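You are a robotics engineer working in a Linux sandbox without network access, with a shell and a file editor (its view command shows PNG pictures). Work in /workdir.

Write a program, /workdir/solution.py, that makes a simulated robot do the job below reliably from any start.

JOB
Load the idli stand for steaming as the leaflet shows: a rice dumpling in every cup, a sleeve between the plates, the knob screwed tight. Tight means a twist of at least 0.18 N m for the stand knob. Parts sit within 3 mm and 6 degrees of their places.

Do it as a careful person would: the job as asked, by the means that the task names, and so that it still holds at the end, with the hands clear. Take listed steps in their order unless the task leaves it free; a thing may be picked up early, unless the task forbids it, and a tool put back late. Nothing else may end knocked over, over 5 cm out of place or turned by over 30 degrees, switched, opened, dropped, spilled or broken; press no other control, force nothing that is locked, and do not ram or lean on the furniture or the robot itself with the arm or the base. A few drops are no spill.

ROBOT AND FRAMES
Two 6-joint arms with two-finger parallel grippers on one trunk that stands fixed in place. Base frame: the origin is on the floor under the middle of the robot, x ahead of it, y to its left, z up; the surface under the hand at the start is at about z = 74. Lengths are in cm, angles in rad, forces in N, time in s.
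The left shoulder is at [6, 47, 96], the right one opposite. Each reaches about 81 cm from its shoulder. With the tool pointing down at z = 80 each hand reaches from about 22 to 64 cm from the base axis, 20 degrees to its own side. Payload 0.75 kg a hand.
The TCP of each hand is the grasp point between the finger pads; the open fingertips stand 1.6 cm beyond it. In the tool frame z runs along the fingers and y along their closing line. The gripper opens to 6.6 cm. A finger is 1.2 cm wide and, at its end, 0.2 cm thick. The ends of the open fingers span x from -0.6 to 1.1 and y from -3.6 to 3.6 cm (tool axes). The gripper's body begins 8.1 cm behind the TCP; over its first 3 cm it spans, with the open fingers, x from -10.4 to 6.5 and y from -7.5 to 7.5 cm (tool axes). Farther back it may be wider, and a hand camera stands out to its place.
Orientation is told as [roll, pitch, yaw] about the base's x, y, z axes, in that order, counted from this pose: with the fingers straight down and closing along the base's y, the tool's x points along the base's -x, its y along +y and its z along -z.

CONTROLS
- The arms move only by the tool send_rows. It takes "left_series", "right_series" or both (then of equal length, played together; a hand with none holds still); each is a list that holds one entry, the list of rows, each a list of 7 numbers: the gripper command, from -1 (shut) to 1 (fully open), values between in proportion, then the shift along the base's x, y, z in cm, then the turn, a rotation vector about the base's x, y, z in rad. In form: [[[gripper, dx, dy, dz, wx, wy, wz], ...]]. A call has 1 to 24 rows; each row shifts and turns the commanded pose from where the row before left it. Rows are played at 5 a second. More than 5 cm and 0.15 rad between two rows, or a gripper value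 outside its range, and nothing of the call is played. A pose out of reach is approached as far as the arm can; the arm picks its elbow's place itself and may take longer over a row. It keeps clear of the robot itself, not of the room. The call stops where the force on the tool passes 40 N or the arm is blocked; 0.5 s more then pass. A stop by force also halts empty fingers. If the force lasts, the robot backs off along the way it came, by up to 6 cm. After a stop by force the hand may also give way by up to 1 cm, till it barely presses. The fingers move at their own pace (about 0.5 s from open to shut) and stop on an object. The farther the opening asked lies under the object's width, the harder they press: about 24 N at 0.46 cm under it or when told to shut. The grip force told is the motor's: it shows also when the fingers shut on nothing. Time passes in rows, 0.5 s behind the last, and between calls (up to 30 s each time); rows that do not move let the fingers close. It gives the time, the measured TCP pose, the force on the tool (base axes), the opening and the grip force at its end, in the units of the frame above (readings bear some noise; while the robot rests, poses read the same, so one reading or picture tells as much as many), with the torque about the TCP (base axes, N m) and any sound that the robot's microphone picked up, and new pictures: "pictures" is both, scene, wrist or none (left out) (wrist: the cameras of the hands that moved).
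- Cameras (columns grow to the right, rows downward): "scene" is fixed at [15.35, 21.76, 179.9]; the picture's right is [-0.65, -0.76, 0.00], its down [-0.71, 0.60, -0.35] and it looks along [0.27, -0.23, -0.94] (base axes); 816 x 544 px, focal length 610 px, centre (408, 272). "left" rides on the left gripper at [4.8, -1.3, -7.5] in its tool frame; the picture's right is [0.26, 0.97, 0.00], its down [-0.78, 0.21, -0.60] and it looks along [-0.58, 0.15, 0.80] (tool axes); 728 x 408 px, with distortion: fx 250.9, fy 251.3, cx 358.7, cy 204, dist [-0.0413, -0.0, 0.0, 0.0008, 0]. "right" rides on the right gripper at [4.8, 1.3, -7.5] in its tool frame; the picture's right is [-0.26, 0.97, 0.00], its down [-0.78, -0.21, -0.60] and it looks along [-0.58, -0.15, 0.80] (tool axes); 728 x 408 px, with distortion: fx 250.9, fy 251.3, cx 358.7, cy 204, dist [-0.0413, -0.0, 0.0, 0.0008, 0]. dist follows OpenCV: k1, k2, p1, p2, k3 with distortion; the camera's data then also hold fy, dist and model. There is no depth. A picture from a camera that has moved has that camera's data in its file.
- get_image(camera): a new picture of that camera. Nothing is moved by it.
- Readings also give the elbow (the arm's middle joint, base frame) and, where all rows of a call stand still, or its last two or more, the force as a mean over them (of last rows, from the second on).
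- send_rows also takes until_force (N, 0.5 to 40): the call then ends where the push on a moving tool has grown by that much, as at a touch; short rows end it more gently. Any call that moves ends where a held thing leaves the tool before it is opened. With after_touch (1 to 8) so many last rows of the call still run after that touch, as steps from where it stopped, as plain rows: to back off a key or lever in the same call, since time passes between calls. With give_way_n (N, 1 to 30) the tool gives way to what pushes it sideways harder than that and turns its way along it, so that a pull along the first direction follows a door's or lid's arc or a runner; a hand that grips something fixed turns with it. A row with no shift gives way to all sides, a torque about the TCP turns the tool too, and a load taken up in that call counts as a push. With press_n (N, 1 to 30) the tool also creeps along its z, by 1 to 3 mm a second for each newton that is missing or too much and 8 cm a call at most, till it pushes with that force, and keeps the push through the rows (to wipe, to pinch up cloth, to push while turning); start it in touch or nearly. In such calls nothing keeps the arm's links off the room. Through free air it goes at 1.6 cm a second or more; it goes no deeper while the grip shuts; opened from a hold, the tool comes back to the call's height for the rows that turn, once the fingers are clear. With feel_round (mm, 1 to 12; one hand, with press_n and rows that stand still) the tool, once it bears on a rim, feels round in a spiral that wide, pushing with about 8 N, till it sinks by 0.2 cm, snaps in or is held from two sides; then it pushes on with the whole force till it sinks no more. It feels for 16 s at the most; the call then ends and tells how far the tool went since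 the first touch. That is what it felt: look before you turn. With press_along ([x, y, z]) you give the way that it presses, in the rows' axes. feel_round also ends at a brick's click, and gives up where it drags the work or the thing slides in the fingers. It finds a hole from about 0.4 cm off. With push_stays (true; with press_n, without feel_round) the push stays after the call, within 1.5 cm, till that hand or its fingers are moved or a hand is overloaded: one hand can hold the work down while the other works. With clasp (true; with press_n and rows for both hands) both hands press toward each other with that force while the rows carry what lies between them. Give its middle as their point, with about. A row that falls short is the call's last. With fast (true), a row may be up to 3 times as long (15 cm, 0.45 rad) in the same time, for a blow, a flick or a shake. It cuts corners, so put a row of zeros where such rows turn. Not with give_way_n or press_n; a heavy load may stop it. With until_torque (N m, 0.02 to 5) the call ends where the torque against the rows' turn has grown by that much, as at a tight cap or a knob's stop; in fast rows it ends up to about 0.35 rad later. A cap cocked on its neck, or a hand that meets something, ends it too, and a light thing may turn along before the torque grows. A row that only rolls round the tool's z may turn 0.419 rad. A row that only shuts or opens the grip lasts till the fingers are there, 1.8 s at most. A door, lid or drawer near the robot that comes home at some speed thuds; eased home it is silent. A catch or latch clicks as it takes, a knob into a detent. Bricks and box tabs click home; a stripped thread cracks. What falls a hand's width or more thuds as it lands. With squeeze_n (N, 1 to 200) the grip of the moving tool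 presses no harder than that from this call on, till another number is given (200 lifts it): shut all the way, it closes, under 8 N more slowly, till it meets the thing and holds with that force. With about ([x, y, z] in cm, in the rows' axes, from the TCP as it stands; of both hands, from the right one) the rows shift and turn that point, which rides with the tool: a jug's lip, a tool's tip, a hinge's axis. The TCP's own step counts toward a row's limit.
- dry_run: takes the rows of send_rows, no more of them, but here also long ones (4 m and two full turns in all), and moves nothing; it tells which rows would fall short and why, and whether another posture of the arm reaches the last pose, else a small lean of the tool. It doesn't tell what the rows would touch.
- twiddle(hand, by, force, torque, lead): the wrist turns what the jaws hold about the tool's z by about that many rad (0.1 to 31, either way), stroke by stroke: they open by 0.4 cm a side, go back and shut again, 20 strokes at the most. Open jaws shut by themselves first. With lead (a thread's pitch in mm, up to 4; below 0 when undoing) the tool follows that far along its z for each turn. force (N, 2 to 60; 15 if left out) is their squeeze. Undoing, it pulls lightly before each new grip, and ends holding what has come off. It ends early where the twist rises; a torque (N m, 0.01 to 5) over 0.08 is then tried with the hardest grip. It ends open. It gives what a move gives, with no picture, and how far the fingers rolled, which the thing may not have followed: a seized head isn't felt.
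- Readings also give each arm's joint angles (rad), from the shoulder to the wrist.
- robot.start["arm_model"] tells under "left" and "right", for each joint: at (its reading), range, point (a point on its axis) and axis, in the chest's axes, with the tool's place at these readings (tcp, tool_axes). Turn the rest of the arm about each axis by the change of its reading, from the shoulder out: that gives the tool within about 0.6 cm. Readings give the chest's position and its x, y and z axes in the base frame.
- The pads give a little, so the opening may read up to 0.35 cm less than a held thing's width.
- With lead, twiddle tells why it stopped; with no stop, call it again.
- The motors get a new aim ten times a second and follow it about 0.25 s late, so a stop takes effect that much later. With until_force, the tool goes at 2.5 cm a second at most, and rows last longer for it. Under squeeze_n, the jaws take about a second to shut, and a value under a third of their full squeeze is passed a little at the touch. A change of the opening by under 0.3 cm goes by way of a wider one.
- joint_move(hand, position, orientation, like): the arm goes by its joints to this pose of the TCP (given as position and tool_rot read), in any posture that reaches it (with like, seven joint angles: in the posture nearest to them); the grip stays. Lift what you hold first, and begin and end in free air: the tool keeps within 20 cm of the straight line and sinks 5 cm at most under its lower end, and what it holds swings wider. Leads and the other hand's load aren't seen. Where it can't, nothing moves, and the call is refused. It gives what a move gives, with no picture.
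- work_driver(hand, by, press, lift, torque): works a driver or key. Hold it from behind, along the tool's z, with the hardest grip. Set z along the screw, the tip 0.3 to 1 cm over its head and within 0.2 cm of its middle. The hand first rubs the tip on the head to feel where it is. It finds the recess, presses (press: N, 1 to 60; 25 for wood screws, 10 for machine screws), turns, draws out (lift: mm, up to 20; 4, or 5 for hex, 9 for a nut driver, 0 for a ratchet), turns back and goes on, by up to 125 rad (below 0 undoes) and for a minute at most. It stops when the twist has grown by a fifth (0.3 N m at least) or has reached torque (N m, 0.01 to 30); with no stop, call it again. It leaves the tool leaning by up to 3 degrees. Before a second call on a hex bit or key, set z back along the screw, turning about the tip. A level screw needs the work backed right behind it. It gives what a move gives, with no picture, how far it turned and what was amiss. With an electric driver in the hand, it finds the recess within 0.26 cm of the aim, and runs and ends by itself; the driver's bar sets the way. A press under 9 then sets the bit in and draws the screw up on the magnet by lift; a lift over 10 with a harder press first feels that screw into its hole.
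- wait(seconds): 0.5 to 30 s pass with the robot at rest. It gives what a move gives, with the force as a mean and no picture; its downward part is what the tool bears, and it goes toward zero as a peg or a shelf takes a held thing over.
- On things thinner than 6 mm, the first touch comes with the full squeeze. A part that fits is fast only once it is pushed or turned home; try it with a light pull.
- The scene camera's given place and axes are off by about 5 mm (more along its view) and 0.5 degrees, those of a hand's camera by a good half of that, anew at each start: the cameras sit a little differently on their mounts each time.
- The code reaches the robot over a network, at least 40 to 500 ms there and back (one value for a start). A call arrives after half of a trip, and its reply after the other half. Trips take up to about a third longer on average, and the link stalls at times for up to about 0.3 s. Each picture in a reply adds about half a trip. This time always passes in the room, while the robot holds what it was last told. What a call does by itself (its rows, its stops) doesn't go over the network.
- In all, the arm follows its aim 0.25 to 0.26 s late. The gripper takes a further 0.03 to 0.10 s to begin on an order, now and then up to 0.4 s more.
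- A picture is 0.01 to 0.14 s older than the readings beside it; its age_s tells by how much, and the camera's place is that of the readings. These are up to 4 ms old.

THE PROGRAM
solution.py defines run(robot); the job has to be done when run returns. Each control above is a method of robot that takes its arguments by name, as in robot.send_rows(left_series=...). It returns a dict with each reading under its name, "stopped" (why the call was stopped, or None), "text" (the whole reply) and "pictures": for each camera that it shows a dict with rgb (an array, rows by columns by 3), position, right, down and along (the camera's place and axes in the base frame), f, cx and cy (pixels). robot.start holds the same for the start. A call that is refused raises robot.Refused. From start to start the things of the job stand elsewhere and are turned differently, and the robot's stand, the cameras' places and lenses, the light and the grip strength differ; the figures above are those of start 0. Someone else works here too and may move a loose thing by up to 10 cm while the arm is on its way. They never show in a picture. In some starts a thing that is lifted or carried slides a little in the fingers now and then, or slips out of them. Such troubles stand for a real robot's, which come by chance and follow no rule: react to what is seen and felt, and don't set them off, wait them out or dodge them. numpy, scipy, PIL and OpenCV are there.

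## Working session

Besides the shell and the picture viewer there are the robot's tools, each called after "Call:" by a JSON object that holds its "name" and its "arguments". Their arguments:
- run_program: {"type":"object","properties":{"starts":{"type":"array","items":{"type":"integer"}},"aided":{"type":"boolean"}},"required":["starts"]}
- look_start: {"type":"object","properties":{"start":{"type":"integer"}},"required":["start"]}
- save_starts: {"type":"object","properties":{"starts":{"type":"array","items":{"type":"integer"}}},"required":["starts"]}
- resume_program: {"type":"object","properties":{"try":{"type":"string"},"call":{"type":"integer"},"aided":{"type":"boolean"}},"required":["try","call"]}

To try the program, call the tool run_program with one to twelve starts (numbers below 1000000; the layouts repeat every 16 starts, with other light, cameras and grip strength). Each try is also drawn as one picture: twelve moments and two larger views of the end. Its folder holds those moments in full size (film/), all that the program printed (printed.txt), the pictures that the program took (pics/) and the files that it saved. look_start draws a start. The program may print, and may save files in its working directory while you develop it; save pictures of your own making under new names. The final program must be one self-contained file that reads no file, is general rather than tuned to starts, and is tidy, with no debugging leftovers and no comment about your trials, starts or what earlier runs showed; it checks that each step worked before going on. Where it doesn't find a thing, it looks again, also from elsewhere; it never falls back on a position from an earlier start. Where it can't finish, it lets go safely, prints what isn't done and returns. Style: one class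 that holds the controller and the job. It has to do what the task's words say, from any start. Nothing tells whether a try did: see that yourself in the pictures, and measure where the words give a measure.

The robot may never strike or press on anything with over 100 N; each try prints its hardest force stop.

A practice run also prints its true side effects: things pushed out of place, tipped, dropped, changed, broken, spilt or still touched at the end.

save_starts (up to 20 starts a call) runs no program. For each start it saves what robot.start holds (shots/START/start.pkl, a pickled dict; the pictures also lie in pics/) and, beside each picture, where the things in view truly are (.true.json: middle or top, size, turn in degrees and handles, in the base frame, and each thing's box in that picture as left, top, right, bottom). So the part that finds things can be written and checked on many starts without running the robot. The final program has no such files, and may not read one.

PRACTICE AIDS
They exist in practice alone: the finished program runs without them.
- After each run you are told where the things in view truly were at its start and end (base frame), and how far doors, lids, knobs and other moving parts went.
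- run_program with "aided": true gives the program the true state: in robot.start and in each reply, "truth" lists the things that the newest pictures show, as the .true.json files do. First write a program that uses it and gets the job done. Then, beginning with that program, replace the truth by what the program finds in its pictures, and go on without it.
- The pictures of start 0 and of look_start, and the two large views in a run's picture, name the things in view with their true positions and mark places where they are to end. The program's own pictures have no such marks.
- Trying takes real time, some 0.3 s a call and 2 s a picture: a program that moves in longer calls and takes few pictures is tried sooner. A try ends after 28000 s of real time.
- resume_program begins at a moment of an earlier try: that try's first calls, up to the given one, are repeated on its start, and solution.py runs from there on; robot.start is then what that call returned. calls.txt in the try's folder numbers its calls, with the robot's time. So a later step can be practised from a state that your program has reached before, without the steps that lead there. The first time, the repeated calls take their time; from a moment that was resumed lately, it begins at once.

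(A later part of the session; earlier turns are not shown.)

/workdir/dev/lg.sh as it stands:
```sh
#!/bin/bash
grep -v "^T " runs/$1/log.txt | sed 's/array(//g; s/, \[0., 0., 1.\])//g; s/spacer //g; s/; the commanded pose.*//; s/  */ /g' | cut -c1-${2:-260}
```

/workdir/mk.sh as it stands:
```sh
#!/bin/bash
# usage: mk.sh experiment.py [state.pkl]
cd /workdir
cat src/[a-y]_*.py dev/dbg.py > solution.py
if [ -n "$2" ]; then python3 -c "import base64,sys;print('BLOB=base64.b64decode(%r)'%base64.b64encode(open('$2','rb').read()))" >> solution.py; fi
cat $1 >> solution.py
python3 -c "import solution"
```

```bash
cd /workdir && dev/lg.sh 040_start109 | grep -E "gauged|DMOVE|SHIFT|^==" | tail -30; for r in runs/040_*; do echo $r $(grep -c DMOVE $r/log.txt) $(grep -c "centre_dumpling" $r/log.txt); grep gauged $r/log.txt | tail -1 | cut -c1-250; done
```

```text
== #504 t=1002 tighten
 SHIFT #550 ('idli stand', 82) (31.7, -2.1, -103.0) -> (31.6, -2.3, -105.0) ['attempt', 'tighten', 'roll']
 SHIFT #550 ('idli plate', 77) (31.7, -2.2, 62.0) -> (31.6, -2.4, 60.0) ['attempt', 'tighten', 'roll']
 SHIFT #550 ('idli plate', 82) (31.6, -2.1, 107.0) -> (31.6, -2.4, 105.0) ['attempt', 'tighten', 'roll']
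 SHIFT #550 ('idli plate', 87) (31.7, -2.1, 62.0) -> (31.7, -2.4, 60.0) ['attempt', 'tighten', 'roll']
 DMOVE #550 0 [-0.01 -0.01] -> [0.09 0.12] ['attempt', 'tighten', 'roll']
 DMOVE #557 0 [0.09 0.12] -> [ 0.03 -0.08] ['attempt', 'tighten', 'press']
 DMOVE #578 0 [ 0.03 -0.08] -> [0.06 0.1 ] ['attempt', 'tighten', 'roll']
 SHIFT #579 ('idli stand', 82) (31.6, -2.3, -105.0) -> (31.6, -2.5, -106.0) ['attempt', 'tighten', 'roll']
 SHIFT #579 ('idli plate', 77) (31.6, -2.4, 60.0) -> (31.6, -2.6, 59.0) ['attempt', 'tighten', 'roll']
 SHIFT #592 ('idli plate', 82) (31.6, -2.4, 105.0) -> (31.5, -2.6, 104.0) ['attempt', 'tighten', 'roll']
 SHIFT #599 ('idli plate', 87) (31.7, -2.4, 60.0) -> (31.6, -2.6, 58.0) ['attempt', 'tighten', 'roll']
 SHIFT #600 ('idli stand', 82) (31.6, -2.5, -106.0) -> (31.6, -2.7, -107.0) ['attempt', 'tighten', 'roll']
 SHIFT #602 ('idli plate', 77) (31.6, -2.6, 59.0) -> (31.6, -2.8, 57.0) ['attempt', 'tighten', 'roll']
 SHIFT #602 ('idli plate', 82) (31.5, -2.6, 104.0) -> (31.5, -2.7, 102.0) ['attempt', 'tighten', 'roll']
 SHIFT #620 ('idli plate', 87) (31.6, -2.6, 58.0) -> (31.5, -2.8, 57.0) ['attempt', 'tighten', 'roll']
 SHIFT #623 ('idli stand', 82) (31.6, -2.7, -107.0) -> (31.5, -2.9, -108.0) ['attempt', 'tighten', 'roll']
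 SHIFT #624 ('idli stand', 82) (31.5, -2.9, -108.0) -> (31.6, -3.1, -110.0) ['attempt', 'tighten', 'roll']
 SHIFT #624 ('idli plate', 77) (31.6, -2.8, 57.0) -> (31.6, -3.2, 54.0) ['attempt', 'tighten', 'roll']
 SHIFT #624 ('idli plate', 82) (31.5, -2.7, 102.0) -> (31.5, -3.1, 100.0) ['attempt', 'tighten', 'roll']
 SHIFT #624 ('idli plate', 87) (31.5, -2.8, 57.0) -> (31.6, -3.1, 55.0) ['attempt', 'tighten', 'roll']
 DMOVE #624 3 [0.11 0.07] -> [0.06 0.22] ['attempt', 'tighten', 'roll']
 SHIFT #647 ('idli stand', 82) (31.6, -3.1, -110.0) -> (31.7, -3.4, -113.0) ['attempt', 'tighten', 'roll']
 SHIFT #647 ('idli plate', 77) (31.6, -3.2, 54.0) -> (31.7, -3.5, 52.0) ['attempt', 'tighten', 'roll']
 SHIFT #647 ('idli plate', 82) (31.5, -3.1, 100.0) -> (31.6, -3.4, 97.0) ['attempt', 'tighten', 'roll']
 SHIFT #647 ('idli plate', 87) (31.6, -3.1, 55.0) -> (31.7, -3.4, 52.0) ['attempt', 'tighten', 'roll']
 DMOVE #649 0 [0.06 0.1 ] -> [ 0.03 -0.05] ['attempt', 'tighten', 'press']
 DMOVE #668 0 [ 0.03 -0.05] -> [0.04 0.13] ['attempt', 'tighten', 'press']
 gauged #678 [([-0.1, 0.04], [-0.13, 0.12], 0, True), ([-0.08, 0.19], [-0.12, 0.27], 0, True), ([0.08, 0.16], [0.03, 0.18], 0, True), ([0.08, 0.04], [0.02, 0.13], 0, True)]
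== #683 t=1268 end
runs/040_start106 6 5
   gauged #770 [([-0.03, -0.12], [-0.01, -0.18], 0, True), ([-0.05, -0.0], [0.01, -0.02], 0, True), ([-0.05, 0.05], [-0.02, -0.01], 0, True), ([0.05, 0.04], [0.12, 0.01], 0, True)]
runs/040_start107 4 1
   gauged #653 [([-0.13, -0.13], [-0.11, -0.17], 0, True), ([-0.07, -0.04], [-0.03, -0.11], 0, True), ([-0.03, -0.0], [0.01, -0.03], 0, True), ([0.07, -0.02], [0.03, 0.01], 0, True)]
runs/040_start108 0 3
   gauged #699 [([-0.05, 0.03], [0.04, -0.03], 0, True), ([0.06, 0.05], [0.06, 0.03], 0, True), ([-0.11, 0.13], [-0.07, 0.14], 0, True), ([-0.01, 0.08], [-0.03, 0.06], 0, True)]
runs/040_start109 6 1
   gauged #678 [([-0.1, 0.04], [-0.13, 0.12], 0, True), ([-0.08, 0.19], [-0.12, 0.27], 0, True), ([0.08, 0.16], [0.03, 0.18], 0, True), ([0.08, 0.04], [0.02, 0.13], 0, True)]
runs/040_start110 9 3
   gauged #757 [([-0.06, 0.04], [-0.08, 0.1], 0, True), ([0.06, 0.1], [-0.02, 0.1], 0, True), ([-0.09, -0.04], [-0.1, 0.02], 0, True), ([-0.06, -0.14], [-0.1, -0.12], 0, True)]
runs/040_start111 8 5
   gauged #837 [([0.04, -0.03], [0.09, -0.07], 0, True), ([-0.01, 0.01], [-0.03, -0.01], 0, True), ([0.1, 0.11], [0.01, 0.07], 0, True), ([-0.11, -0.09], [-0.17, -0.19], 0, True)]
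runs/040_start112 2 1
   gauged #684 [([-0.1, 0.06], [-0.01, 0.03], 0, True), ([-0.0, 0.14], [-0.03, 0.19], 0, True), ([0.0, 0.04], [0.01, 0.07], 0, True), ([-0.02, -0.06], [-0.07, -0.09], 0, True)]
runs/040_start113 2 5
   gauged #696 [([0.03, 0.11], [0.04, 0.07], 0, True), ([-0.07, -0.02], [0.03, -0.06], 0, True), ([0.12, 0.01], [0.16, 0.03], 0, True), ([0.01, -0.03], [0.07, -0.04], 0, True)]
runs/040_start114 0 0
   gauged #711 [([-0.02, -0.03], [-0.04, -0.05], 0, True), ([-0.11, -0.1], [-0.15, -0.14], 0, True), ([0.01, 0.12], [0.04, 0.15], 0, True), ([0.11, 0.0], [0.05, 0.04], 0, True)]
runs/040_start115 7 1
   gauged #839 [([0.17, 0.01], [0.16, 0.08], 0, True), ([-0.01, 0.08], [0.02, 0.06], 0, True), ([0.02, 0.04], [0.04, 0.02], 0, True), ([0.09, 0.12], [0.08, 0.14], 0, True)]
runs/040_start116 7 2
   gauged #863 [([-0.07, -0.03], [-0.06, -0.13], 0, True), ([0.03, 0.13], [0.06, 0.13], 0, True), ([-0.04, 0.06], [0.03, -0.06], 0, True), ([0.01, -0.06], [0.07, -0.04], 0, True)]
runs/040_start2011 8 3
   gauged #792 [([-0.04, 0.03], [0.0, 0.06], 0, True), ([0.02, -0.03], [0.04, -0.1], 0, True), ([-0.1, 0.01], None), ([0.02, 0.06], [0.06, 0.1], 0, True)]
```

```bash
cd /workdir && ./mk.sh dev/e13.py
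```

```text
(no output)
```

Call:
{"name": "run_program", "arguments": {"starts": [117,118,119,120,121,122,123,124], "aided": true}}

```text
start 117: the program ran to its end; ended at 319 s after 160 calls; force stops 0; side effects: none; picture: runs/041_start117/film.png
truly, at the start (base frame, cm): idli stand middle [55.1, 14.2, 82.2], turned -66.0 degrees; idli plate middle [48.5, 52.5, 76.5], turned 90.0 degrees; rice dumpling middle [43.3, -1.4, 76.6], turned 89.0 degrees; rice dumpling middle [43.5, -7.8, 76.6], turned 139.0 degrees; rice dumpling middle [43.1, -14.2, 76.6], turned -171.0 degrees; rice dumpling middle [43.3, -20.6, 76.6], turned -121.0 degrees; spacer sleeve middle [64.3, -3.2, 75.8], turned 89.0 degrees; idli plate middle [48.5, 35.5, 76.5], turned 107.0 degrees; rice dumpling middle [49.8, -1.8, 76.6], turned 109.0 degrees; rice dumpling middle [50.0, -8.2, 76.6], turned 159.0 degrees; rice dumpling middle [49.6, -14.6, 76.6], turned -151.0 degrees; rice dumpling middle [49.7, -21.0, 76.6], turned -101.0 degrees; spacer sleeve middle [64.2, -10.2, 75.8], turned 89.0 degrees; idli plate middle [62.7, 44.0, 76.5], turned 124.0 degrees; rice dumpling middle [56.3, -2.2, 76.6], turned 129.0 degrees; rice dumpling middle [56.5, -8.6, 76.6], turned 179.0 degrees
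truly, at the end (base frame, cm): idli stand middle [55.1, 14.2, 82.2], turned -66.0 degrees; idli plate middle [48.5, 52.5, 76.5], turned 90.0 degrees; rice dumpling middle [43.3, -1.4, 76.6], turned 89.0 degrees; rice dumpling middle [43.5, -7.8, 76.6], turned 139.0 degrees; rice dumpling middle [43.1, -14.2, 76.6], turned -171.0 degrees; rice dumpling middle [43.3, -20.6, 76.6], turned -121.0 degrees; spacer sleeve middle [64.3, -3.2, 75.8], turned 89.0 degrees; idli plate middle [48.5, 35.5, 76.5], turned 107.0 degrees; rice dumpling middle [49.8, -1.8, 76.6], turned 109.0 degrees; rice dumpling middle [50.0, -8.2, 76.6], turned 159.0 degrees; rice dumpling middle [49.6, -14.6, 76.6], turned -151.0 degrees; rice dumpling middle [49.7, -21.0, 76.6], turned -101.0 degrees; spacer sleeve middle [58.1, -11.5, 75.9], turned 101.0 degrees; idli plate middle [62.7, 44.0, 76.5], turned 124.0 degrees; rice dumpling middle [56.3, -2.2, 76.6], turned 129.0 degrees; rice dumpling middle [56.5, -8.6, 76.6], turned 179.0 degrees
#62 Trouble the sleeve is out of the hands' reach
#68 Trouble the sleeve is out of the hands' reach
#73 Trouble the sleeve is out of the hands' reach
#78 Trouble the sleeve is out of the hands' reach

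start 118: the program ran to its end; ended at 519 s after 231 calls; force stops 0; side effects: none; picture: runs/041_start118/film.png
truly, at the start (base frame, cm): idli stand middle [52.5, 11.4, 82.2], turned -85.0 degrees; idli plate middle [48.5, 47.5, 76.5], turned 90.0 degrees; rice dumpling middle [42.7, -4.7, 76.6], turned -173.0 degrees; rice dumpling middle [44.0, -11.1, 76.6], turned 139.0 degrees; rice dumpling middle [43.6, -17.5, 76.6], turned -171.0 degrees; rice dumpling middle [43.7, -23.9, 76.6], turned -121.0 degrees; spacer sleeve middle [64.9, -6.5, 75.8], turned 89.0 degrees; idli plate middle [48.5, 30.5, 76.5], turned 107.0 degrees; rice dumpling middle [50.3, -5.1, 76.6], turned 109.0 degrees; rice dumpling middle [50.5, -11.5, 76.6], turned 159.0 degrees; rice dumpling middle [50.0, -17.9, 76.6], turned -151.0 degrees; rice dumpling middle [50.2, -24.3, 76.6], turned -101.0 degrees; spacer sleeve middle [64.7, -13.5, 75.8], turned 89.0 degrees; idli plate middle [62.7, 39.0, 76.5], turned 124.0 degrees; rice dumpling middle [56.8, -5.6, 76.6], turned 129.0 degrees; rice dumpling middle [57.0, -12.0, 76.6], turned 179.0 degrees
truly, at the end (base frame, cm): idli stand middle [52.5, 11.4, 82.2], turned -85.0 degrees; idli plate middle [48.5, 47.5, 76.5], turned 90.0 degrees; rice dumpling middle [42.7, -4.7, 76.6], turned -173.0 degrees; rice dumpling middle [44.0, -11.1, 76.6], turned 139.0 degrees; rice dumpling middle [43.6, -17.5, 76.6], turned -171.0 degrees; rice dumpling middle [43.8, -24.0, 76.6], turned -120.0 degrees; spacer sleeve middle [64.9, -6.5, 75.8], turned 89.0 degrees; idli plate middle [48.5, 30.5, 76.5], turned 107.0 degrees; rice dumpling middle [50.3, -5.1, 76.6], turned 109.0 degrees; rice dumpling middle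 [50.5, -11.5, 76.6], turned 159.0 degrees; rice dumpling middle [50.0, -17.9, 76.6], turned -151.0 degrees; rice dumpling middle [50.2, -24.3, 76.6], turned -101.0 degrees; spacer sleeve middle [30.9, -21.6, 74.9], turned 97.0 degrees; idli plate middle [62.7, 39.0, 76.5], turned 124.0 degrees; rice dumpling middle [56.8, -5.6, 76.6], turned 129.0 degrees; rice dumpling middle [57.0, -12.0, 76.6], turned 179.0 degrees
#39 Trouble the sleeve is not where it was
#176 Trouble the knob is not where it was

start 119: the program ran to its end; ended at 445 s after 232 calls; force stops 0; side effects: none; picture: runs/041_start119/film.png
truly, at the start (base frame, cm): idli stand middle [60.0, 5.9, 82.2], turned -106.0 degrees; idli plate middle [48.5, 42.5, 76.5], turned 90.0 degrees; rice dumpling middle [43.5, -10.3, 76.6], turned 94.0 degrees; rice dumpling middle [44.2, -16.7, 76.6], turned 144.0 degrees; rice dumpling middle [44.3, -23.1, 76.6], turned -166.0 degrees; rice dumpling middle [45.1, -29.4, 76.6], turned -116.0 degrees; spacer sleeve middle [64.6, -10.3, 75.8], turned 94.0 degrees; idli plate middle [48.5, 25.5, 76.5], turned 107.0 degrees; rice dumpling middle [50.0, -10.2, 76.6], turned 114.0 degrees; rice dumpling middle [50.7, -16.5, 76.6], turned 164.0 degrees; rice dumpling middle [50.9, -22.9, 76.6], turned -146.0 degrees; rice dumpling middle [51.6, -29.3, 76.6], turned -96.0 degrees; spacer sleeve middle [63.4, -17.7, 75.8], turned -82.0 degrees; idli plate middle [62.7, 34.0, 76.5], turned 124.0 degrees; rice dumpling middle [56.5, -10.0, 76.6], turned 134.0 degrees; rice dumpling middle [57.2, -16.4, 76.6], turned -176.0 degrees
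truly, at the end (base frame, cm): idli stand middle [60.0, 5.9, 82.2], turned -106.0 degrees; idli plate middle [48.5, 42.5, 76.5], turned 90.0 degrees; rice dumpling middle [43.4, -10.3, 76.6], turned 96.0 degrees; rice dumpling middle [44.2, -16.7, 76.6], turned 144.0 degrees; rice dumpling middle [44.3, -23.1, 76.6], turned -166.0 degrees; rice dumpling middle [45.1, -29.4, 76.6], turned -116.0 degrees; spacer sleeve middle [64.6, -10.3, 75.8], turned 94.0 degrees; idli plate middle [48.5, 25.5, 76.5], turned 107.0 degrees; rice dumpling middle [50.0, -10.2, 76.6], turned 114.0 degrees; rice dumpling middle [50.7, -16.5, 76.6], turned 164.0 degrees; rice dumpling middle [50.9, -22.9, 76.6], turned -146.0 degrees; rice dumpling middle [51.6, -29.3, 76.6], turned -96.0 degrees; spacer sleeve middle [31.3, -33.9, 74.9], turned 140.0 degrees; idli plate middle [62.7, 34.0, 76.5], turned 124.0 degrees; rice dumpling middle [56.5, -10.0, 76.6], turned 134.0 degrees; rice dumpling middle [31.3, -21.9, 75.7], turned 98.0 degrees

start 120: the program ran to its end; ended at 367 s after 206 calls; force stops 0; side effects: none; picture: runs/041_start120/film.png
truly, at the start (base frame, cm): idli stand middle [55.6, 3.2, 82.2], turned -103.0 degrees; idli plate middle [48.5, 42.5, 76.5], turned 90.0 degrees; rice dumpling middle [44.0, -12.7, 76.6], turned 86.0 degrees; rice dumpling middle [43.8, -19.1, 76.6], turned 136.0 degrees; rice dumpling middle [43.0, -25.4, 76.6], turned -174.0 degrees; rice dumpling middle [41.8, -31.3, 76.6], turned 30.0 degrees; spacer sleeve middle [64.9, -15.6, 75.8], turned 86.0 degrees; idli plate middle [48.5, 25.5, 76.5], turned 107.0 degrees; rice dumpling middle [50.4, -13.4, 76.6], turned 106.0 degrees; rice dumpling middle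 [50.2, -19.8, 76.6], turned 156.0 degrees; rice dumpling middle [49.5, -26.2, 76.6], turned -154.0 degrees; rice dumpling middle [49.3, -32.6, 76.6], turned -104.0 degrees; spacer sleeve middle [64.4, -22.6, 75.8], turned 86.0 degrees; idli plate middle [62.7, 34.0, 76.5], turned 124.0 degrees; rice dumpling middle [56.9, -14.2, 76.6], turned 126.0 degrees; rice dumpling middle [56.7, -20.6, 76.6], turned 176.0 degrees
truly, at the end (base frame, cm): idli stand middle [55.6, 3.2, 82.2], turned -103.0 degrees; idli plate middle [48.5, 42.5, 76.5], turned 90.0 degrees; rice dumpling middle [44.0, -12.6, 76.6], turned 86.0 degrees; rice dumpling middle [50.4, -21.4, 76.6], turned 133.0 degrees; rice dumpling middle [43.0, -25.4, 76.6], turned -174.0 degrees; rice dumpling middle [41.8, -31.3, 76.6], turned 30.0 degrees; spacer sleeve middle [31.3, -33.9, 74.9], turned 170.0 degrees; idli plate middle [48.5, 25.5, 76.5], turned 107.0 degrees; rice dumpling middle [51.3, -13.5, 76.6], turned 121.0 degrees; rice dumpling middle [31.3, -22.0, 75.7], turned 65.0 degrees; rice dumpling middle [49.5, -26.2, 76.6], turned -154.0 degrees; rice dumpling middle [49.3, -32.6, 76.6], turned -104.0 degrees; spacer sleeve middle [64.4, -22.6, 75.8], turned 86.0 degrees; idli plate middle [62.7, 34.0, 76.5], turned 124.0 degrees; rice dumpling middle [56.9, -14.2, 76.6], turned 126.0 degrees; rice dumpling middle [56.7, -20.6, 76.6], turned 176.0 degrees

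start 121: the program ran to its end; ended at 384 s after 170 calls; force stops 0; side effects: none; picture: runs/041_start121/film.png
truly, at the start (base frame, cm): idli stand middle [53.2, 7.1, 82.2], turned -76.0 degrees; idli plate middle [48.5, 42.5, 76.5], turned 90.0 degrees; rice dumpling middle [44.2, -9.1, 76.6], turned 88.0 degrees; rice dumpling middle [44.2, -15.5, 76.6], turned 138.0 degrees; rice dumpling middle [43.7, -21.9, 76.6], turned -172.0 degrees; rice dumpling middle [43.7, -28.3, 76.6], turned -122.0 degrees; spacer sleeve middle [65.2, -11.4, 75.8], turned 88.0 degrees; idli plate middle [48.5, 25.5, 76.5], turned 107.0 degrees; rice dumpling middle [50.7, -9.7, 76.6], turned 108.0 degrees; rice dumpling middle [50.7, -16.1, 76.6], turned 158.0 degrees; rice dumpling middle [50.2, -22.5, 76.6], turned -152.0 degrees; rice dumpling middle [50.2, -28.9, 76.6], turned -102.0 degrees; spacer sleeve middle [64.9, -18.4, 75.8], turned 88.0 degrees; idli plate middle [62.7, 34.0, 76.5], turned 124.0 degrees; rice dumpling middle [57.2, -10.2, 76.6], turned 128.0 degrees; rice dumpling middle [57.2, -16.6, 76.6], turned 178.0 degrees
truly, at the end (base frame, cm): idli stand middle [53.2, 7.1, 82.2], turned -76.0 degrees; idli plate middle [48.5, 42.5, 76.5], turned 90.0 degrees; rice dumpling middle [44.2, -9.1, 76.6], turned 88.0 degrees; rice dumpling middle [44.2, -15.5, 76.6], turned 138.0 degrees; rice dumpling middle [43.7, -21.9, 76.6], turned -172.0 degrees; rice dumpling middle [43.7, -28.3, 76.6], turned -122.0 degrees; spacer sleeve middle [65.2, -11.4, 75.8], turned 88.0 degrees; idli plate middle [48.5, 25.5, 76.5], turned 107.0 degrees; rice dumpling middle [50.7, -9.7, 76.6], turned 108.0 degrees; rice dumpling middle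 [50.8, -15.8, 76.6], turned 156.0 degrees; rice dumpling middle [50.2, -23.2, 76.6], turned -164.0 degrees; rice dumpling middle [50.2, -28.9, 76.6], turned -102.0 degrees; spacer sleeve middle [30.8, -21.9, 74.9], turned -83.0 degrees; idli plate middle [62.7, 34.0, 76.5], turned 124.0 degrees; rice dumpling middle [57.2, -10.2, 76.6], turned 128.0 degrees; rice dumpling middle [57.2, -16.6, 76.6], turned 178.0 degrees
#39 Trouble a dumpling is in the way

start 122: the program ran to its end; ended at 315 s after 176 calls; force stops 0; side effects: none; picture: runs/041_start122/film.png
truly, at the start (base frame, cm): idli stand middle [54.5, 9.9, 82.2], turned -79.0 degrees; idli plate middle [48.5, 47.5, 76.5], turned 90.0 degrees; rice dumpling middle [43.3, -6.0, 76.6], turned 89.0 degrees; rice dumpling middle [43.5, -12.4, 76.6], turned 139.0 degrees; rice dumpling middle [43.2, -18.8, 76.6], turned -171.0 degrees; rice dumpling middle [43.4, -25.2, 76.6], turned -121.0 degrees; spacer sleeve middle [64.4, -7.7, 75.8], turned 89.0 degrees; idli plate middle [48.5, 30.5, 76.5], turned 107.0 degrees; rice dumpling middle [49.8, -6.4, 76.6], turned 109.0 degrees; rice dumpling middle [50.0, -12.8, 76.6], turned 159.0 degrees; rice dumpling middle [49.6, -19.2, 76.6], turned -151.0 degrees; rice dumpling middle [49.9, -25.6, 76.6], turned -101.0 degrees; spacer sleeve middle [62.9, -16.2, 75.8], turned 174.0 degrees; idli plate middle [62.7, 39.0, 76.5], turned 124.0 degrees; rice dumpling middle [56.3, -6.8, 76.6], turned 129.0 degrees; rice dumpling middle [56.5, -13.2, 76.6], turned 179.0 degrees
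truly, at the end (base frame, cm): idli stand middle [54.5, 9.9, 82.2], turned -79.0 degrees; idli plate middle [48.5, 47.5, 76.5], turned 90.0 degrees; rice dumpling middle [43.3, -6.0, 76.6], turned 89.0 degrees; rice dumpling middle [43.5, -12.3, 76.6], turned 145.0 degrees; rice dumpling middle [43.2, -18.8, 76.6], turned -171.0 degrees; rice dumpling middle [43.4, -25.2, 76.6], turned -121.0 degrees; spacer sleeve middle [31.2, -21.7, 74.9], turned -34.0 degrees; idli plate middle [48.5, 30.5, 76.5], turned 107.0 degrees; rice dumpling middle [49.8, -6.4, 76.6], turned 109.0 degrees; rice dumpling middle [31.1, -33.8, 75.7], turned -75.0 degrees; rice dumpling middle [49.6, -19.2, 76.6], turned -151.0 degrees; rice dumpling middle [49.9, -25.6, 76.6], turned -101.0 degrees; spacer sleeve middle [62.9, -16.2, 75.8], turned 174.0 degrees; idli plate middle [62.7, 39.0, 76.5], turned 124.0 degrees; rice dumpling middle [56.3, -6.8, 76.6], turned 129.0 degrees; rice dumpling middle [56.5, -13.2, 76.6], turned 179.0 degrees

start 123: the program ran to its end; ended at 374 s after 204 calls; force stops 0; side effects: none; picture: runs/041_start123/film.png
truly, at the start (base frame, cm): idli stand middle [61.3, 5.3, 82.2], turned -99.0 degrees; idli plate middle [48.5, 42.5, 76.5], turned 90.0 degrees; rice dumpling middle [42.7, -10.8, 76.6], turned 93.0 degrees; rice dumpling middle [43.4, -17.2, 76.6], turned 143.0 degrees; rice dumpling middle [43.5, -23.6, 76.6], turned -167.0 degrees; rice dumpling middle [44.2, -30.0, 76.6], turned -117.0 degrees; spacer sleeve middle [63.9, -10.9, 75.8], turned 93.0 degrees; idli plate middle [48.5, 25.5, 76.5], turned 107.0 degrees; rice dumpling middle [49.2, -10.7, 76.6], turned 113.0 degrees; rice dumpling middle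 [49.9, -17.1, 76.6], turned 163.0 degrees; rice dumpling middle [50.0, -23.5, 76.6], turned -147.0 degrees; rice dumpling middle [50.7, -29.9, 76.6], turned -97.0 degrees; spacer sleeve middle [64.3, -17.9, 75.8], turned 93.0 degrees; idli plate middle [62.7, 34.0, 76.5], turned 124.0 degrees; rice dumpling middle [55.8, -10.6, 76.6], turned 133.0 degrees; rice dumpling middle [56.4, -17.0, 76.6], turned -177.0 degrees
truly, at the end (base frame, cm): idli stand middle [61.3, 5.3, 82.2], turned -99.0 degrees; idli plate middle [48.5, 42.5, 76.5], turned 90.0 degrees; rice dumpling middle [42.7, -10.8, 76.6], turned 93.0 degrees; rice dumpling middle [31.3, -22.1, 75.7], turned -106.0 degrees; rice dumpling middle [43.5, -23.6, 76.6], turned -167.0 degrees; rice dumpling middle [44.2, -30.0, 76.6], turned -117.0 degrees; spacer sleeve middle [63.9, -10.9, 75.8], turned 93.0 degrees; idli plate middle [48.5, 25.5, 76.5], turned 107.0 degrees; rice dumpling middle [49.3, -10.7, 76.6], turned 113.0 degrees; rice dumpling middle [49.9, -17.1, 76.6], turned 163.0 degrees; rice dumpling middle [50.0, -23.5, 76.6], turned -147.0 degrees; rice dumpling middle [50.7, -29.9, 76.6], turned -97.0 degrees; spacer sleeve middle [31.4, -34.0, 74.9], turned -144.0 degrees; idli plate middle [62.7, 34.0, 76.5], turned 124.0 degrees; rice dumpling middle [55.8, -10.6, 76.6], turned 133.0 degrees; rice dumpling middle [56.4, -17.0, 76.6], turned -177.0 degrees
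#94 Trouble a pose is out of reach

start 124: the program ran to its end; ended at 323 s after 173 calls; force stops 0; side effects: none; picture: runs/041_start124/film.png
truly, at the start (base frame, cm): idli stand middle [53.8, 3.8, 82.2], turned 87.0 degrees; idli plate middle [48.5, 42.5, 76.5], turned 90.0 degrees; rice dumpling middle [44.4, -9.9, 76.6], turned 89.0 degrees; rice dumpling middle [44.6, -16.3, 76.6], turned 139.0 degrees; rice dumpling middle [44.2, -22.6, 76.6], turned -171.0 degrees; rice dumpling middle [44.4, -29.1, 76.6], turned -121.0 degrees; spacer sleeve middle [65.4, -11.6, 75.8], turned 89.0 degrees; idli plate middle [48.5, 25.5, 76.5], turned 107.0 degrees; rice dumpling middle [50.9, -10.2, 76.6], turned 109.0 degrees; rice dumpling middle [51.1, -16.7, 76.6], turned 159.0 degrees; rice dumpling middle [50.7, -23.0, 76.6], turned -151.0 degrees; rice dumpling middle [50.9, -29.5, 76.6], turned -101.0 degrees; spacer sleeve middle [65.3, -18.6, 75.8], turned 89.0 degrees; idli plate middle [62.7, 34.0, 76.5], turned 124.0 degrees; rice dumpling middle [57.3, -10.6, 76.6], turned 129.0 degrees; rice dumpling middle [57.6, -17.1, 76.6], turned 179.0 degrees
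truly, at the end (base frame, cm): idli stand middle [53.8, 3.8, 82.2], turned 87.0 degrees; idli plate middle [48.5, 42.5, 76.5], turned 90.0 degrees; rice dumpling middle [44.4, -9.9, 76.6], turned 89.0 degrees; rice dumpling middle [44.6, -16.3, 76.6], turned 139.0 degrees; rice dumpling middle [44.2, -22.6, 76.6], turned -171.0 degrees; rice dumpling middle [44.4, -29.1, 76.6], turned -121.0 degrees; spacer sleeve middle [65.4, -11.6, 75.8], turned 89.0 degrees; idli plate middle [48.5, 25.5, 76.5], turned 107.0 degrees; rice dumpling middle [50.9, -10.2, 76.6], turned 109.0 degrees; rice dumpling middle [51.0, -16.7, 76.6], turned 159.0 degrees; rice dumpling middle [50.7, -23.0, 76.6], turned -151.0 degrees; rice dumpling middle [50.9, -29.5, 76.6], turned -101.0 degrees; spacer sleeve middle [30.7, -22.3, 74.9], turned -10.0 degrees; idli plate middle [62.7, 34.0, 76.5], turned 124.0 degrees; rice dumpling middle [57.3, -10.6, 76.6], turned 129.0 degrees; rice dumpling middle [57.7, -17.0, 76.6], turned 177.0 degrees
```

```bash
cd /workdir && for r in 117 118 119 120 121 122 123 124; do echo "=== $r"; dev/lg.sh 041_start$r 330 | grep -E "^(==|DROP|FETCHED|after recover|Trouble|END)|took|set aside"; done
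```

```text
=== 117
== #28 t=68 drop sleeve
 took t=104.3 sleeve [ 64.45 -10.88 74.82] yaw 62 tilt 42 w 1.96 [(64.3, -3.2, 75.8, 89.0, 0), (64.3, -10.4, 78.2, 87.0, 0)]
DROP sleeve [ 57.7 -12.55 83.85]
== #49 t=112 recover
after recover [('sleeve', [64.63, -3.74, 74.86])), ('sleeve', [66.09, -2.42, 74.04]))] [('sleeve', [64.3, -3.2, 75.8], 89.0, 0), ('sleeve', [58.1, -11.5, 75.9], 101.0, 90)]
Trouble the sleeve is out of the hands' reach
== #62 t=139 recover
after recover [('sleeve', [64.63, -3.74, 74.86])), ('sleeve', [66.09, -2.42, 74.04]))] [('sleeve', [64.3, -3.2, 75.8], 89.0, 0), ('sleeve', [58.1, -11.5, 75.9], 101.0, 90)]
Trouble the sleeve is out of the hands' reach
== #68 t=152 recover
after recover [('sleeve', [64.63, -3.74, 74.86])), ('sleeve', [66.09, -2.42, 74.04]))] [('sleeve', [64.3, -3.2, 75.8], 89.0, 0), ('sleeve', [58.1, -11.5, 75.9], 101.0, 90)]
Trouble the sleeve is out of the hands' reach
== #73 t=160 recover
after recover [('sleeve', [64.63, -3.74, 74.86])), ('sleeve', [66.09, -2.42, 74.04]))] [('sleeve', [64.3, -3.2, 75.8], 89.0, 0), ('sleeve', [58.1, -11.5, 75.9], 101.0, 90)]
Trouble the sleeve is out of the hands' reach
== #78 t=168 drop knob
 took t=184.3 knob [ 62.7 -18.39 74.74] yaw 27 tilt 24 w 3.07 []
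 set aside #94 knob [ 31. -22. 74.] []
 took t=218.3 knob [ 31.09 -22.01 73.8 ] yaw 0 tilt 0 w 3.06 []
DROP knob [42.71 -7.73 92.96]
== #109 t=228 recover
after recover [('knob', [37.34, -1.01, 75.25]), [-0.96, -0.19, 0.22]))] [('sleeve', [64.3, -3.2, 75.8], 89.0, 0), ('sleeve', [58.1, -11.5, 75.9], 101.0, 90)]
 took t=276.8 knob [37.23 -0.8 74.91] yaw 11 tilt 36 w 2.99 []
 set aside #140 knob [ 31. -22. 74.] []
 took t=302.7 knob [ 30.99 -21.92 73.84] yaw 0 tilt 0 w 3.04 []
FETCHED knob 302.7 [0.01 0. 1. ] [('sleeve', [64.3, -3.2, 75.8], 89.0, 0), ('sleeve', [58.1, -11.5, 75.9], 101.0, 90)]
 set aside #160 knob [ 31. -22. 74.] []
=== 118
== #28 t=70 drop sleeve
Trouble the sleeve is not where it was
== #39 t=96 recover
after recover [('sleeve', [64.98, -6.77, 74.87])), ('sleeve', [ 62.45, -17.11, 74.78]))] [('sleeve', [64.9, -6.5, 75.8], 89.0, 0), ('sleeve', [62.2, -16.9, 75.8], 90.0, 0)]
 took t=151.2 sleeve [ 62.41 -17.07 74.95] yaw -22 tilt 30 w 1.97 [(62.0, -16.9, 78.6, 90.0, 0)]
 set aside #73 sleeve [ 31. -22. 74.] [(30.7, -21.7, 74.9, -23.0, 0)]
 took t=186.4 sleeve [ 31.08 -21.88 73.9 ] yaw 135 tilt 42 w 1.95 [(30.8, -21.7, 78.0, -23.0, 0)]
FETCHED sleeve 186.4 [0. 0. 1.] [('sleeve', [64.9, -6.5, 75.8], 89.0, 0), ('sleeve', [30.8, -21.7, 78.0], -23.0, 0)]
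 set aside #93 sleeve [ 31. -22. 74.] [(30.9, -21.6, 74.9, 97.0, 0)]
== #93 t=212 drop knob
 took t=234.5 knob [ 63.27 -20.87 74.51] yaw 25 tilt 24 w 3.04 []
 set aside #115 knob [ 31. -34. 74.] []
 took t=275.0 knob [ 31.08 -33.66 73.8 ] yaw 0 tilt 0 w 3.03 []
DROP knob [ 44.26 -19.24 90.55]
== #130 t=286 recover
after recover [] [('sleeve', [64.9, -6.5, 75.8], 89.0, 0), ('sleeve', [30.9, -21.6, 74.9], 97.0, 0)]
Trouble the knob is not where it was
== #176 t=413 recover
after recover [('knob', [ 29.06, -27.01, 75.18]), [0.98, 0.1 , 0.14]))] [('sleeve', [64.9, -6.5, 75.8], 89.0, 0), ('sleeve', [30.9, -21.6, 74.9], 97.0, 0)]
 took t=462.9 knob [ 29.14 -26.96 75.16] yaw -174 tilt 30 w 2.99 []
 set aside #208 knob [ 31. -34. 74.] []
 took t=503.8 knob [ 31.11 -34.27 73.81] yaw 0 tilt 0 w 3.0 []
FETCHED knob 503.8 [0.02 0. 1. ] [('sleeve', [64.9, -6.5, 75.8], 89.0, 0), ('sleeve', [30.9, -21.6, 74.9], 97.0, 0)]
 set aside #231 knob [ 31. -34. 74.] []
=== 119
== #28 t=60 drop sleeve
 took t=94.8 sleeve [ 63.19 -17.91 74.74] yaw -18 tilt 42 w 1.96 [(64.6, -10.3, 75.8, 94.0, 0), (63.3, -17.8, 78.4, -83.0, 0)]
DROP sleeve [ 50.74 -17.63 86.7 ]
== #51 t=107 recover
after recover [('sleeve', [ 64.29, -10.53, 74.85])), ('sleeve', [ 56.9 , -19.51, 75.08]), [-0.85, 0.52, -0.08]))] [('sleeve', [64.6, -10.3, 75.8], 94.0, 0), ('sleeve', [55.8, -18.9, 75.9], 61.0, 90)]
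 took t=150.1 dumpling [ 57.16 -16.5 74.99] yaw 31 tilt 12 w 3.63 [(50.7, -16.5, 76.6, 164.0, 0), (50.9, -22.9, 76.6, -146.0, 0), (56.5, -10.0, 76.6, 134.0, 0), (57.3, -16.3, 79.2, -172.0, 1)]
 set aside #82 dumpling [ 31. -22. 74.] [(31.3, -21.9, 75.7, 98.0, 0)]
 took t=182.1 sleeve [ 56.38 -19.6 75.77] yaw -31 tilt 30 w 1.93 [(56.0, -18.9, 78.6, 59.0, 90)]
 set aside #101 sleeve [ 31. -34. 74.] [(31.7, -33.8, 74.9, 20.0, 0)]
 took t=207.5 sleeve [ 31.37 -33.9 73.99] yaw 117 tilt 42 w 2.07 [(31.7, -33.8, 77.8, 20.0, 0)]
FETCHED sleeve 207.5 [-0. 0. 1.] [('sleeve', [64.6, -10.3, 75.8], 94.0, 0), ('sleeve', [31.7, -33.8, 77.9], 20.0, 0)]
 set aside #120 sleeve [ 31. -34. 74.] [(31.3, -33.9, 74.9, 140.0, 0)]
== #120 t=230 drop knob
 took t=248.0 knob [ 65.35 -25.98 74.68] yaw 19 tilt 24 w 2.99 []
 set aside #141 knob [ 34. -28. 74.] []
 took t=276.2 knob [ 34.32 -27.89 73.91] yaw 0 tilt 0 w 2.98 []
DROP knob [ 49.58 -8.74 100.19]
== #153 t=287 recover
after recover [] [('sleeve', [64.6, -10.3, 75.8], 94.0, 0), ('sleeve', [31.3, -33.9, 74.9], 140.0, 0)]
 took t=405.8 knob [38.95 4.08 75.51] yaw 54 tilt 36 w 2.99 []
 set aside #214 knob [ 34. -28. 74.] []
 took t=434.0 knob [ 34.12 -27.18 73.88] yaw 0 tilt 0 w 2.98 []
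FETCHED knob 434.0 [0.02 0. 1. ] [('sleeve', [64.6, -10.3, 75.8], 94.0, 0), ('sleeve', [31.3, -33.9, 74.9], 140.0, 0)]
 set aside #232 knob [ 34. -28. 74.] []
=== 120
== #28 t=59 drop sleeve
 took t=91.7 sleeve [ 64.75 -15.72 74.68] yaw 73 tilt 42 w 1.99 [(64.8, -15.6, 78.4, 88.0, 1), (64.4, -22.6, 75.8, 86.0, 0)]
DROP sleeve [ 49.68 -16.01 87.64]
== #50 t=100 recover
after recover [('sleeve', [ 64.8 , -22.29, 74.12])), ('sleeve', [ 48.61, -17.59, 75.14]), [0.62, 0.78, 0.12]))] [('sleeve', [49.2, -17.0, 76.0], 139.0, 90), ('sleeve', [64.4, -22.6, 75.8], 86.0, 0)]
 took t=143.0 dumpling [ 50.1 -20.09 75.04] yaw 31 tilt 12 w 3.51 [(43.8, -19.1, 76.6, 136.0, 0), (43.0, -25.4, 76.6, -174.0, 0), (50.5, -13.3, 76.6, 105.0, 0), (49.9, -20.1, 78.9, 157.0, 0), (49.5, -26.2, 76.6, -154.0, 0), (56.9, -14.2, 76.6, 126.0, 0), (56.7, -20.6, 76.6, 176.0, 0)]
 set aside #82 dumpling [ 31. -22. 74.] [(31.3, -22.0, 75.7, 65.0, 0)]
 took t=171.7 sleeve [ 48.92 -17.04 75.64] yaw -128 tilt 12 w 1.95 [(49.5, -16.3, 78.5, 143.0, 89)]
 set aside #102 sleeve [ 31. -34. 74.] [(31.3, -33.6, 74.9, 51.0, 0)]
 took t=212.4 sleeve [ 31.23 -33.79 73.92] yaw 117 tilt 42 w 1.97 [(31.3, -33.5, 78.0, 49.0, 1)]
FETCHED sleeve 212.4 [ 0.01 -0.02 1. ] [('sleeve', [31.3, -33.5, 78.0], 49.0, 1), ('sleeve', [64.4, -22.6, 75.8], 86.0, 0)]
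 set aside #126 sleeve [ 31. -34. 74.] [(31.3, -33.9, 74.9, 170.0, 0)]
== #126 t=233 drop knob
 took t=250.6 knob [ 63.64 -31.27 74.49] yaw 15 tilt 12 w 2.98 []
 set aside #145 knob [ 34. -28. 74.] []
 took t=275.5 knob [ 34.31 -27.98 73.83] yaw 0 tilt 0 w 3.04 []
DROP knob [ 42.02 -16.44 88.55]
== #157 t=284 recover
after recover [('knob', [ 42.26, -18.37, 76.27]), [-0.26, -0.96, 0.1 ]))] [('sleeve', [31.3, -33.9, 74.9], 170.0, 0), ('sleeve', [64.4, -22.6, 75.8], 86.0, 0)]
 took t=326.7 knob [ 42.23 -18.22 76.56] yaw 75 tilt 30 w 2.98 []
 set aside #188 knob [ 34. -28. 74.] []
 took t=355.6 knob [ 34.24 -28.23 73.71] yaw 0 tilt 0 w 2.97 []
FETCHED knob 355.6 [ 0.02 -0.01 1. ] [('sleeve', [31.3, -33.9, 74.9], 170.0, 0), ('sleeve', [64.4, -22.6, 75.8], 86.0, 0)]
 set aside #206 knob [ 34. -28. 74.] []
=== 121
== #28 t=72 drop sleeve
Trouble a dumpling is in the way
== #39 t=101 recover
after recover [('sleeve', [ 65.07, -18.52, 74.83]))] [('sleeve', [65.2, -11.4, 75.8], 88.0, 0), ('sleeve', [64.9, -18.4, 75.8], 88.0, 0)]
 took t=140.7 sleeve [ 65.09 -18.6 75.04] yaw 66 tilt 30 w 1.94 [(65.2, -11.4, 75.8, 88.0, 0), (65.2, -18.2, 79.2, 88.0, 1)]
 set aside #67 sleeve [ 31. -22. 74.] [(31.1, -21.7, 74.9, -113.0, 0)]
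 took t=177.9 sleeve [ 31.16 -21.88 73.96] yaw 135 tilt 42 w 1.96 [(30.9, -21.9, 77.9, -113.0, 0)]
FETCHED sleeve 177.9 [0.01 0.01 1. ] [('sleeve', [65.2, -11.4, 75.8], 88.0, 0), ('sleeve', [30.9, -21.9, 77.9], -113.0, 0)]
 set aside #85 sleeve [ 31. -22. 74.] [(30.8, -21.9, 74.9, -83.0, 0)]
== #85 t=193 drop knob
 took t=208.7 knob [ 64.58 -27.29 75.08] yaw 79 tilt 48 w 3.04 []
 set aside #103 knob [ 31. -34. 74.] []
 took t=251.0 knob [ 30.9 -34. 73.92] yaw 0 tilt 0 w 3.04 []
DROP knob [ 48.77 -16.66 97.42]
== #119 t=263 recover
after recover [('knob', [ 56.44, -20.82, 75.32]), [-0.83, -0.5 , 0.26]))] [('sleeve', [65.2, -11.4, 75.8], 88.0, 0), ('sleeve', [30.8, -21.9, 74.9], -83.0, 0)]
 took t=321.1 knob [ 56.07 -21.02 76.19] yaw 31 tilt 30 w 2.99 []
 set aside #151 knob [ 31. -34. 74.] []
 took t=370.0 knob [ 30.83 -33.99 73.9 ] yaw 0 tilt 0 w 3.01 []
FETCHED knob 370.0 [0. 0.01 1. ] [('sleeve', [65.2, -11.4, 75.8], 88.0, 0), ('sleeve', [30.8, -21.9, 74.9], -83.0, 0)]
 set aside #170 knob [ 31. -34. 74.] []
=== 122
== #28 t=60 drop sleeve
 took t=92.6 sleeve [64.31 -7.93 74.76] yaw 64 tilt 42 w 1.93 [(64.3, -7.5, 78.9, 89.0, 0), (62.9, -16.2, 75.8, 174.0, 0)]
DROP sleeve [ 40.05 -13.6 91. ]
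== #50 t=100 recover
after recover [('sleeve', [ 62.77, -16.35, 74.85])), ('sleeve', [ 39.3 , -13.12, 74.92]))] [('sleeve', [39.4, -12.9, 75.8], 58.0, 0), ('sleeve', [62.9, -16.2, 75.8], 174.0, 0)]
 took t=135.5 sleeve [ 39.23 -13.07 74.82] yaw -15 tilt 42 w 1.97 [(39.4, -13.0, 78.7, 56.0, 0)]
FETCHED sleeve 135.5 [-0.01 0. 1. ] [('sleeve', [39.4, -13.0, 78.7], 56.0, 0), ('sleeve', [62.9, -16.2, 75.8], 174.0, 0)]
 set aside #80 sleeve [ 31. -22. 74.] [(31.2, -21.7, 74.9, -34.0, 0)]
== #80 t=149 drop knob
 took t=164.0 knob [ 64.09 -23.38 74.73] yaw 22 tilt 24 w 3.03 []
 set aside #99 knob [ 31. -34. 74.] []
 took t=193.1 knob [ 30.97 -34. 73.87] yaw 0 tilt 0 w 2.98 []
DROP knob [ 44.23 -17.6 91.84]
== #111 t=202 recover
after recover [('knob', [ 45.8 , -13.2 , 76.22]), [ 0.53, -0.84, 0.07]))] [('sleeve', [31.2, -21.7, 74.9], -34.0, 0), ('sleeve', [62.9, -16.2, 75.8], 174.0, 0)]
 took t=243.3 dumpling [ 49.83 -13.04 75.03] yaw 38 tilt 12 w 3.62 [(43.5, -12.3, 76.6, 145.0, 0), (43.2, -18.8, 76.6, -171.0, 0), (49.8, -6.4, 76.6, 109.0, 0), (50.0, -12.8, 79.2, 160.0, 1), (49.6, -19.2, 76.6, -151.0, 0), (56.3, -6.8, 76.6, 129.0, 0), (56.5, -13.2, 76.6, 179.0, 0)]
 set aside #140 dumpling [ 31. -34. 74.] [(31.1, -33.8, 75.7, -75.0, 0)]
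 took t=276.1 knob [ 45.69 -13.12 76.93] yaw 122 tilt 18 w 3.0 []
 set aside #157 knob [ 34. -28. 74.] []
 took t=304.0 knob [ 33.86 -27.97 73.86] yaw 0 tilt 0 w 3.05 []
FETCHED knob 304.0 [0.02 0.01 1. ] [('sleeve', [31.2, -21.7, 74.9], -34.0, 0), ('sleeve', [62.9, -16.2, 75.8], 174.0, 0)]
 set aside #176 knob [ 34. -28. 74.] []
=== 123
== #28 t=62 drop sleeve
 took t=95.8 sleeve [ 63.91 -18.03 74.7 ] yaw -18 tilt 42 w 1.96 [(63.9, -10.9, 75.8, 93.0, 0), (64.1, -18.0, 78.1, 94.0, 1)]
DROP sleeve [ 46.58 -16.41 87.83]
== #50 t=108 recover
after recover [('sleeve', [ 64.39, -10.3 , 74.08])), ('sleeve', [ 45.44, -15.83, 75.93]), [-0.1 , 0.99, 0.06]))] [('sleeve', [63.9, -10.9, 75.8], 93.0, 0), ('sleeve', [45.8, -15.0, 75.9], 9.0, 90)]
 took t=147.1 dumpling [ 42.85 -17.17 75.05] yaw 39 tilt 12 w 3.52 [(42.7, -10.8, 76.6, 93.0, 0), (43.5, -17.1, 79.5, 143.0, 0), (43.5, -23.6, 76.6, -167.0, 0), (49.9, -17.1, 76.6, 163.0, 0)]
 set aside #78 dumpling [ 31. -22. 74.] [(31.3, -22.1, 75.7, -106.0, 0)]
 took t=174.6 sleeve [ 45.39 -15.92 75.96] yaw -84 tilt 24 w 1.96 [(45.8, -14.8, 78.9, 8.0, 90)]
Trouble a pose is out of reach
== #94 t=187 recover
after recover [('sleeve', [ 64.39, -10.3 , 74.08])), ('sleeve', [ 31., -34., 74.]))] [('sleeve', [63.9, -10.9, 75.8], 93.0, 0), ('sleeve', [31.5, -34.1, 74.9], 156.0, 0)]
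 took t=214.8 sleeve [ 30.95 -34.07 73.99] yaw 117 tilt 42 w 2.09 [(31.5, -34.2, 77.9, 156.0, 0)]
FETCHED sleeve 214.8 [-0. -0.01 1. ] [('sleeve', [63.9, -10.9, 75.8], 93.0, 0), ('sleeve', [31.5, -34.2, 77.9], 156.0, 0)]
 set aside #119 sleeve [ 31. -34. 74.] [(31.4, -34.0, 74.9, -144.0, 0)]
== #119 t=227 drop knob
 took t=248.2 knob [ 64.39 -26.45 74.51] yaw 19 tilt 18 w 2.99 []
 set aside #141 knob [ 34. -28. 74.] []
 took t=282.3 knob [ 34.59 -27.75 73.8 ] yaw 0 tilt 0 w 3.05 []
DROP knob [ 40.75 -19.93 84.77]
== #156 t=291 recover
after recover [('knob', [ 42.4 , -19.3 , 76.09]), [0.9 , 0.43, 0.06]))] [('sleeve', [63.9, -10.9, 75.8], 93.0, 0), ('sleeve', [31.4, -34.0, 74.9], -144.0, 0)]
 took t=332.8 knob [ 42.37 -19.23 76.6 ] yaw -155 tilt 24 w 3.0 []
 set aside #185 knob [ 34. -28. 74.] []
 took t=361.9 knob [ 34.11 -28.17 73.75] yaw 0 tilt 0 w 3.02 []
FETCHED knob 361.9 [ 0.01 -0.01 1. ] [('sleeve', [63.9, -10.9, 75.8], 93.0, 0), ('sleeve', [31.4, -34.0, 74.9], -144.0, 0)]
 set aside #204 knob [ 34. -28. 74.] []
=== 124
== #28 t=60 drop sleeve
 took t=95.2 sleeve [ 65.45 -17.66 74.74] yaw 71 tilt 42 w 1.96 [(65.4, -11.6, 75.8, 89.0, 0), (65.3, -18.6, 78.6, 91.0, 0)]
DROP sleeve [ 40.15 -15.99 91.16]
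== #51 t=104 recover
after recover [('sleeve', [ 35.73, -13.14, 75.04]), [0.48, 0.87, 0.04]))] [('sleeve', [65.4, -11.6, 75.8], 89.0, 0), ('sleeve', [36.1, -12.8, 75.0], -28.0, 90)]
 took t=139.7 sleeve [ 35.61 -13.27 74.91] yaw -119 tilt 30 w 1.96 [(36.0, -12.8, 78.1, -29.0, 90)]
 set aside #82 sleeve [ 31. -22. 74.] []
 took t=177.5 sleeve [ 31.27 -21.93 73.87] yaw 135 tilt 42 w 2.09 [(31.2, -22.2, 78.0, -130.0, 180)]
FETCHED sleeve 177.5 [ 0. -0. 1.] [('sleeve', [65.4, -11.6, 75.8], 89.0, 0), ('sleeve', [31.2, -22.2, 78.0], -130.0, 180)]
 set aside #104 sleeve [ 31. -22. 74.] [(30.7, -22.3, 74.9, -10.0, 180)]
== #104 t=200 drop knob
 took t=215.0 knob [ 63.95 -25.63 74.55] yaw 20 tilt 24 w 3.0 []
 set aside #123 knob [ 31. -34. 74.] []
 took t=247.1 knob [ 31.18 -33.91 73.74] yaw 0 tilt 0 w 2.98 []
DROP knob [ 50.16 -17.44 99.14]
== #138 t=258 recover
after recover [('knob', [ 54.56, -15.89, 74.81]))] [('sleeve', [65.4, -11.6, 75.8], 89.0, 0), ('sleeve', [30.7, -22.3, 74.9], -10.0, 180)]
 took t=307.9 knob [ 54.5 -15.86 74.72] yaw 0 tilt 0 w 3.02 []
FETCHED knob 307.9 [-0.01 0.01 1. ] [('sleeve', [65.4, -11.6, 75.8], 89.0, 0), ('sleeve', [30.7, -22.3, 74.9], -10.0, 180)]
 set aside #173 knob [ 31. -34. 74.] []
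```

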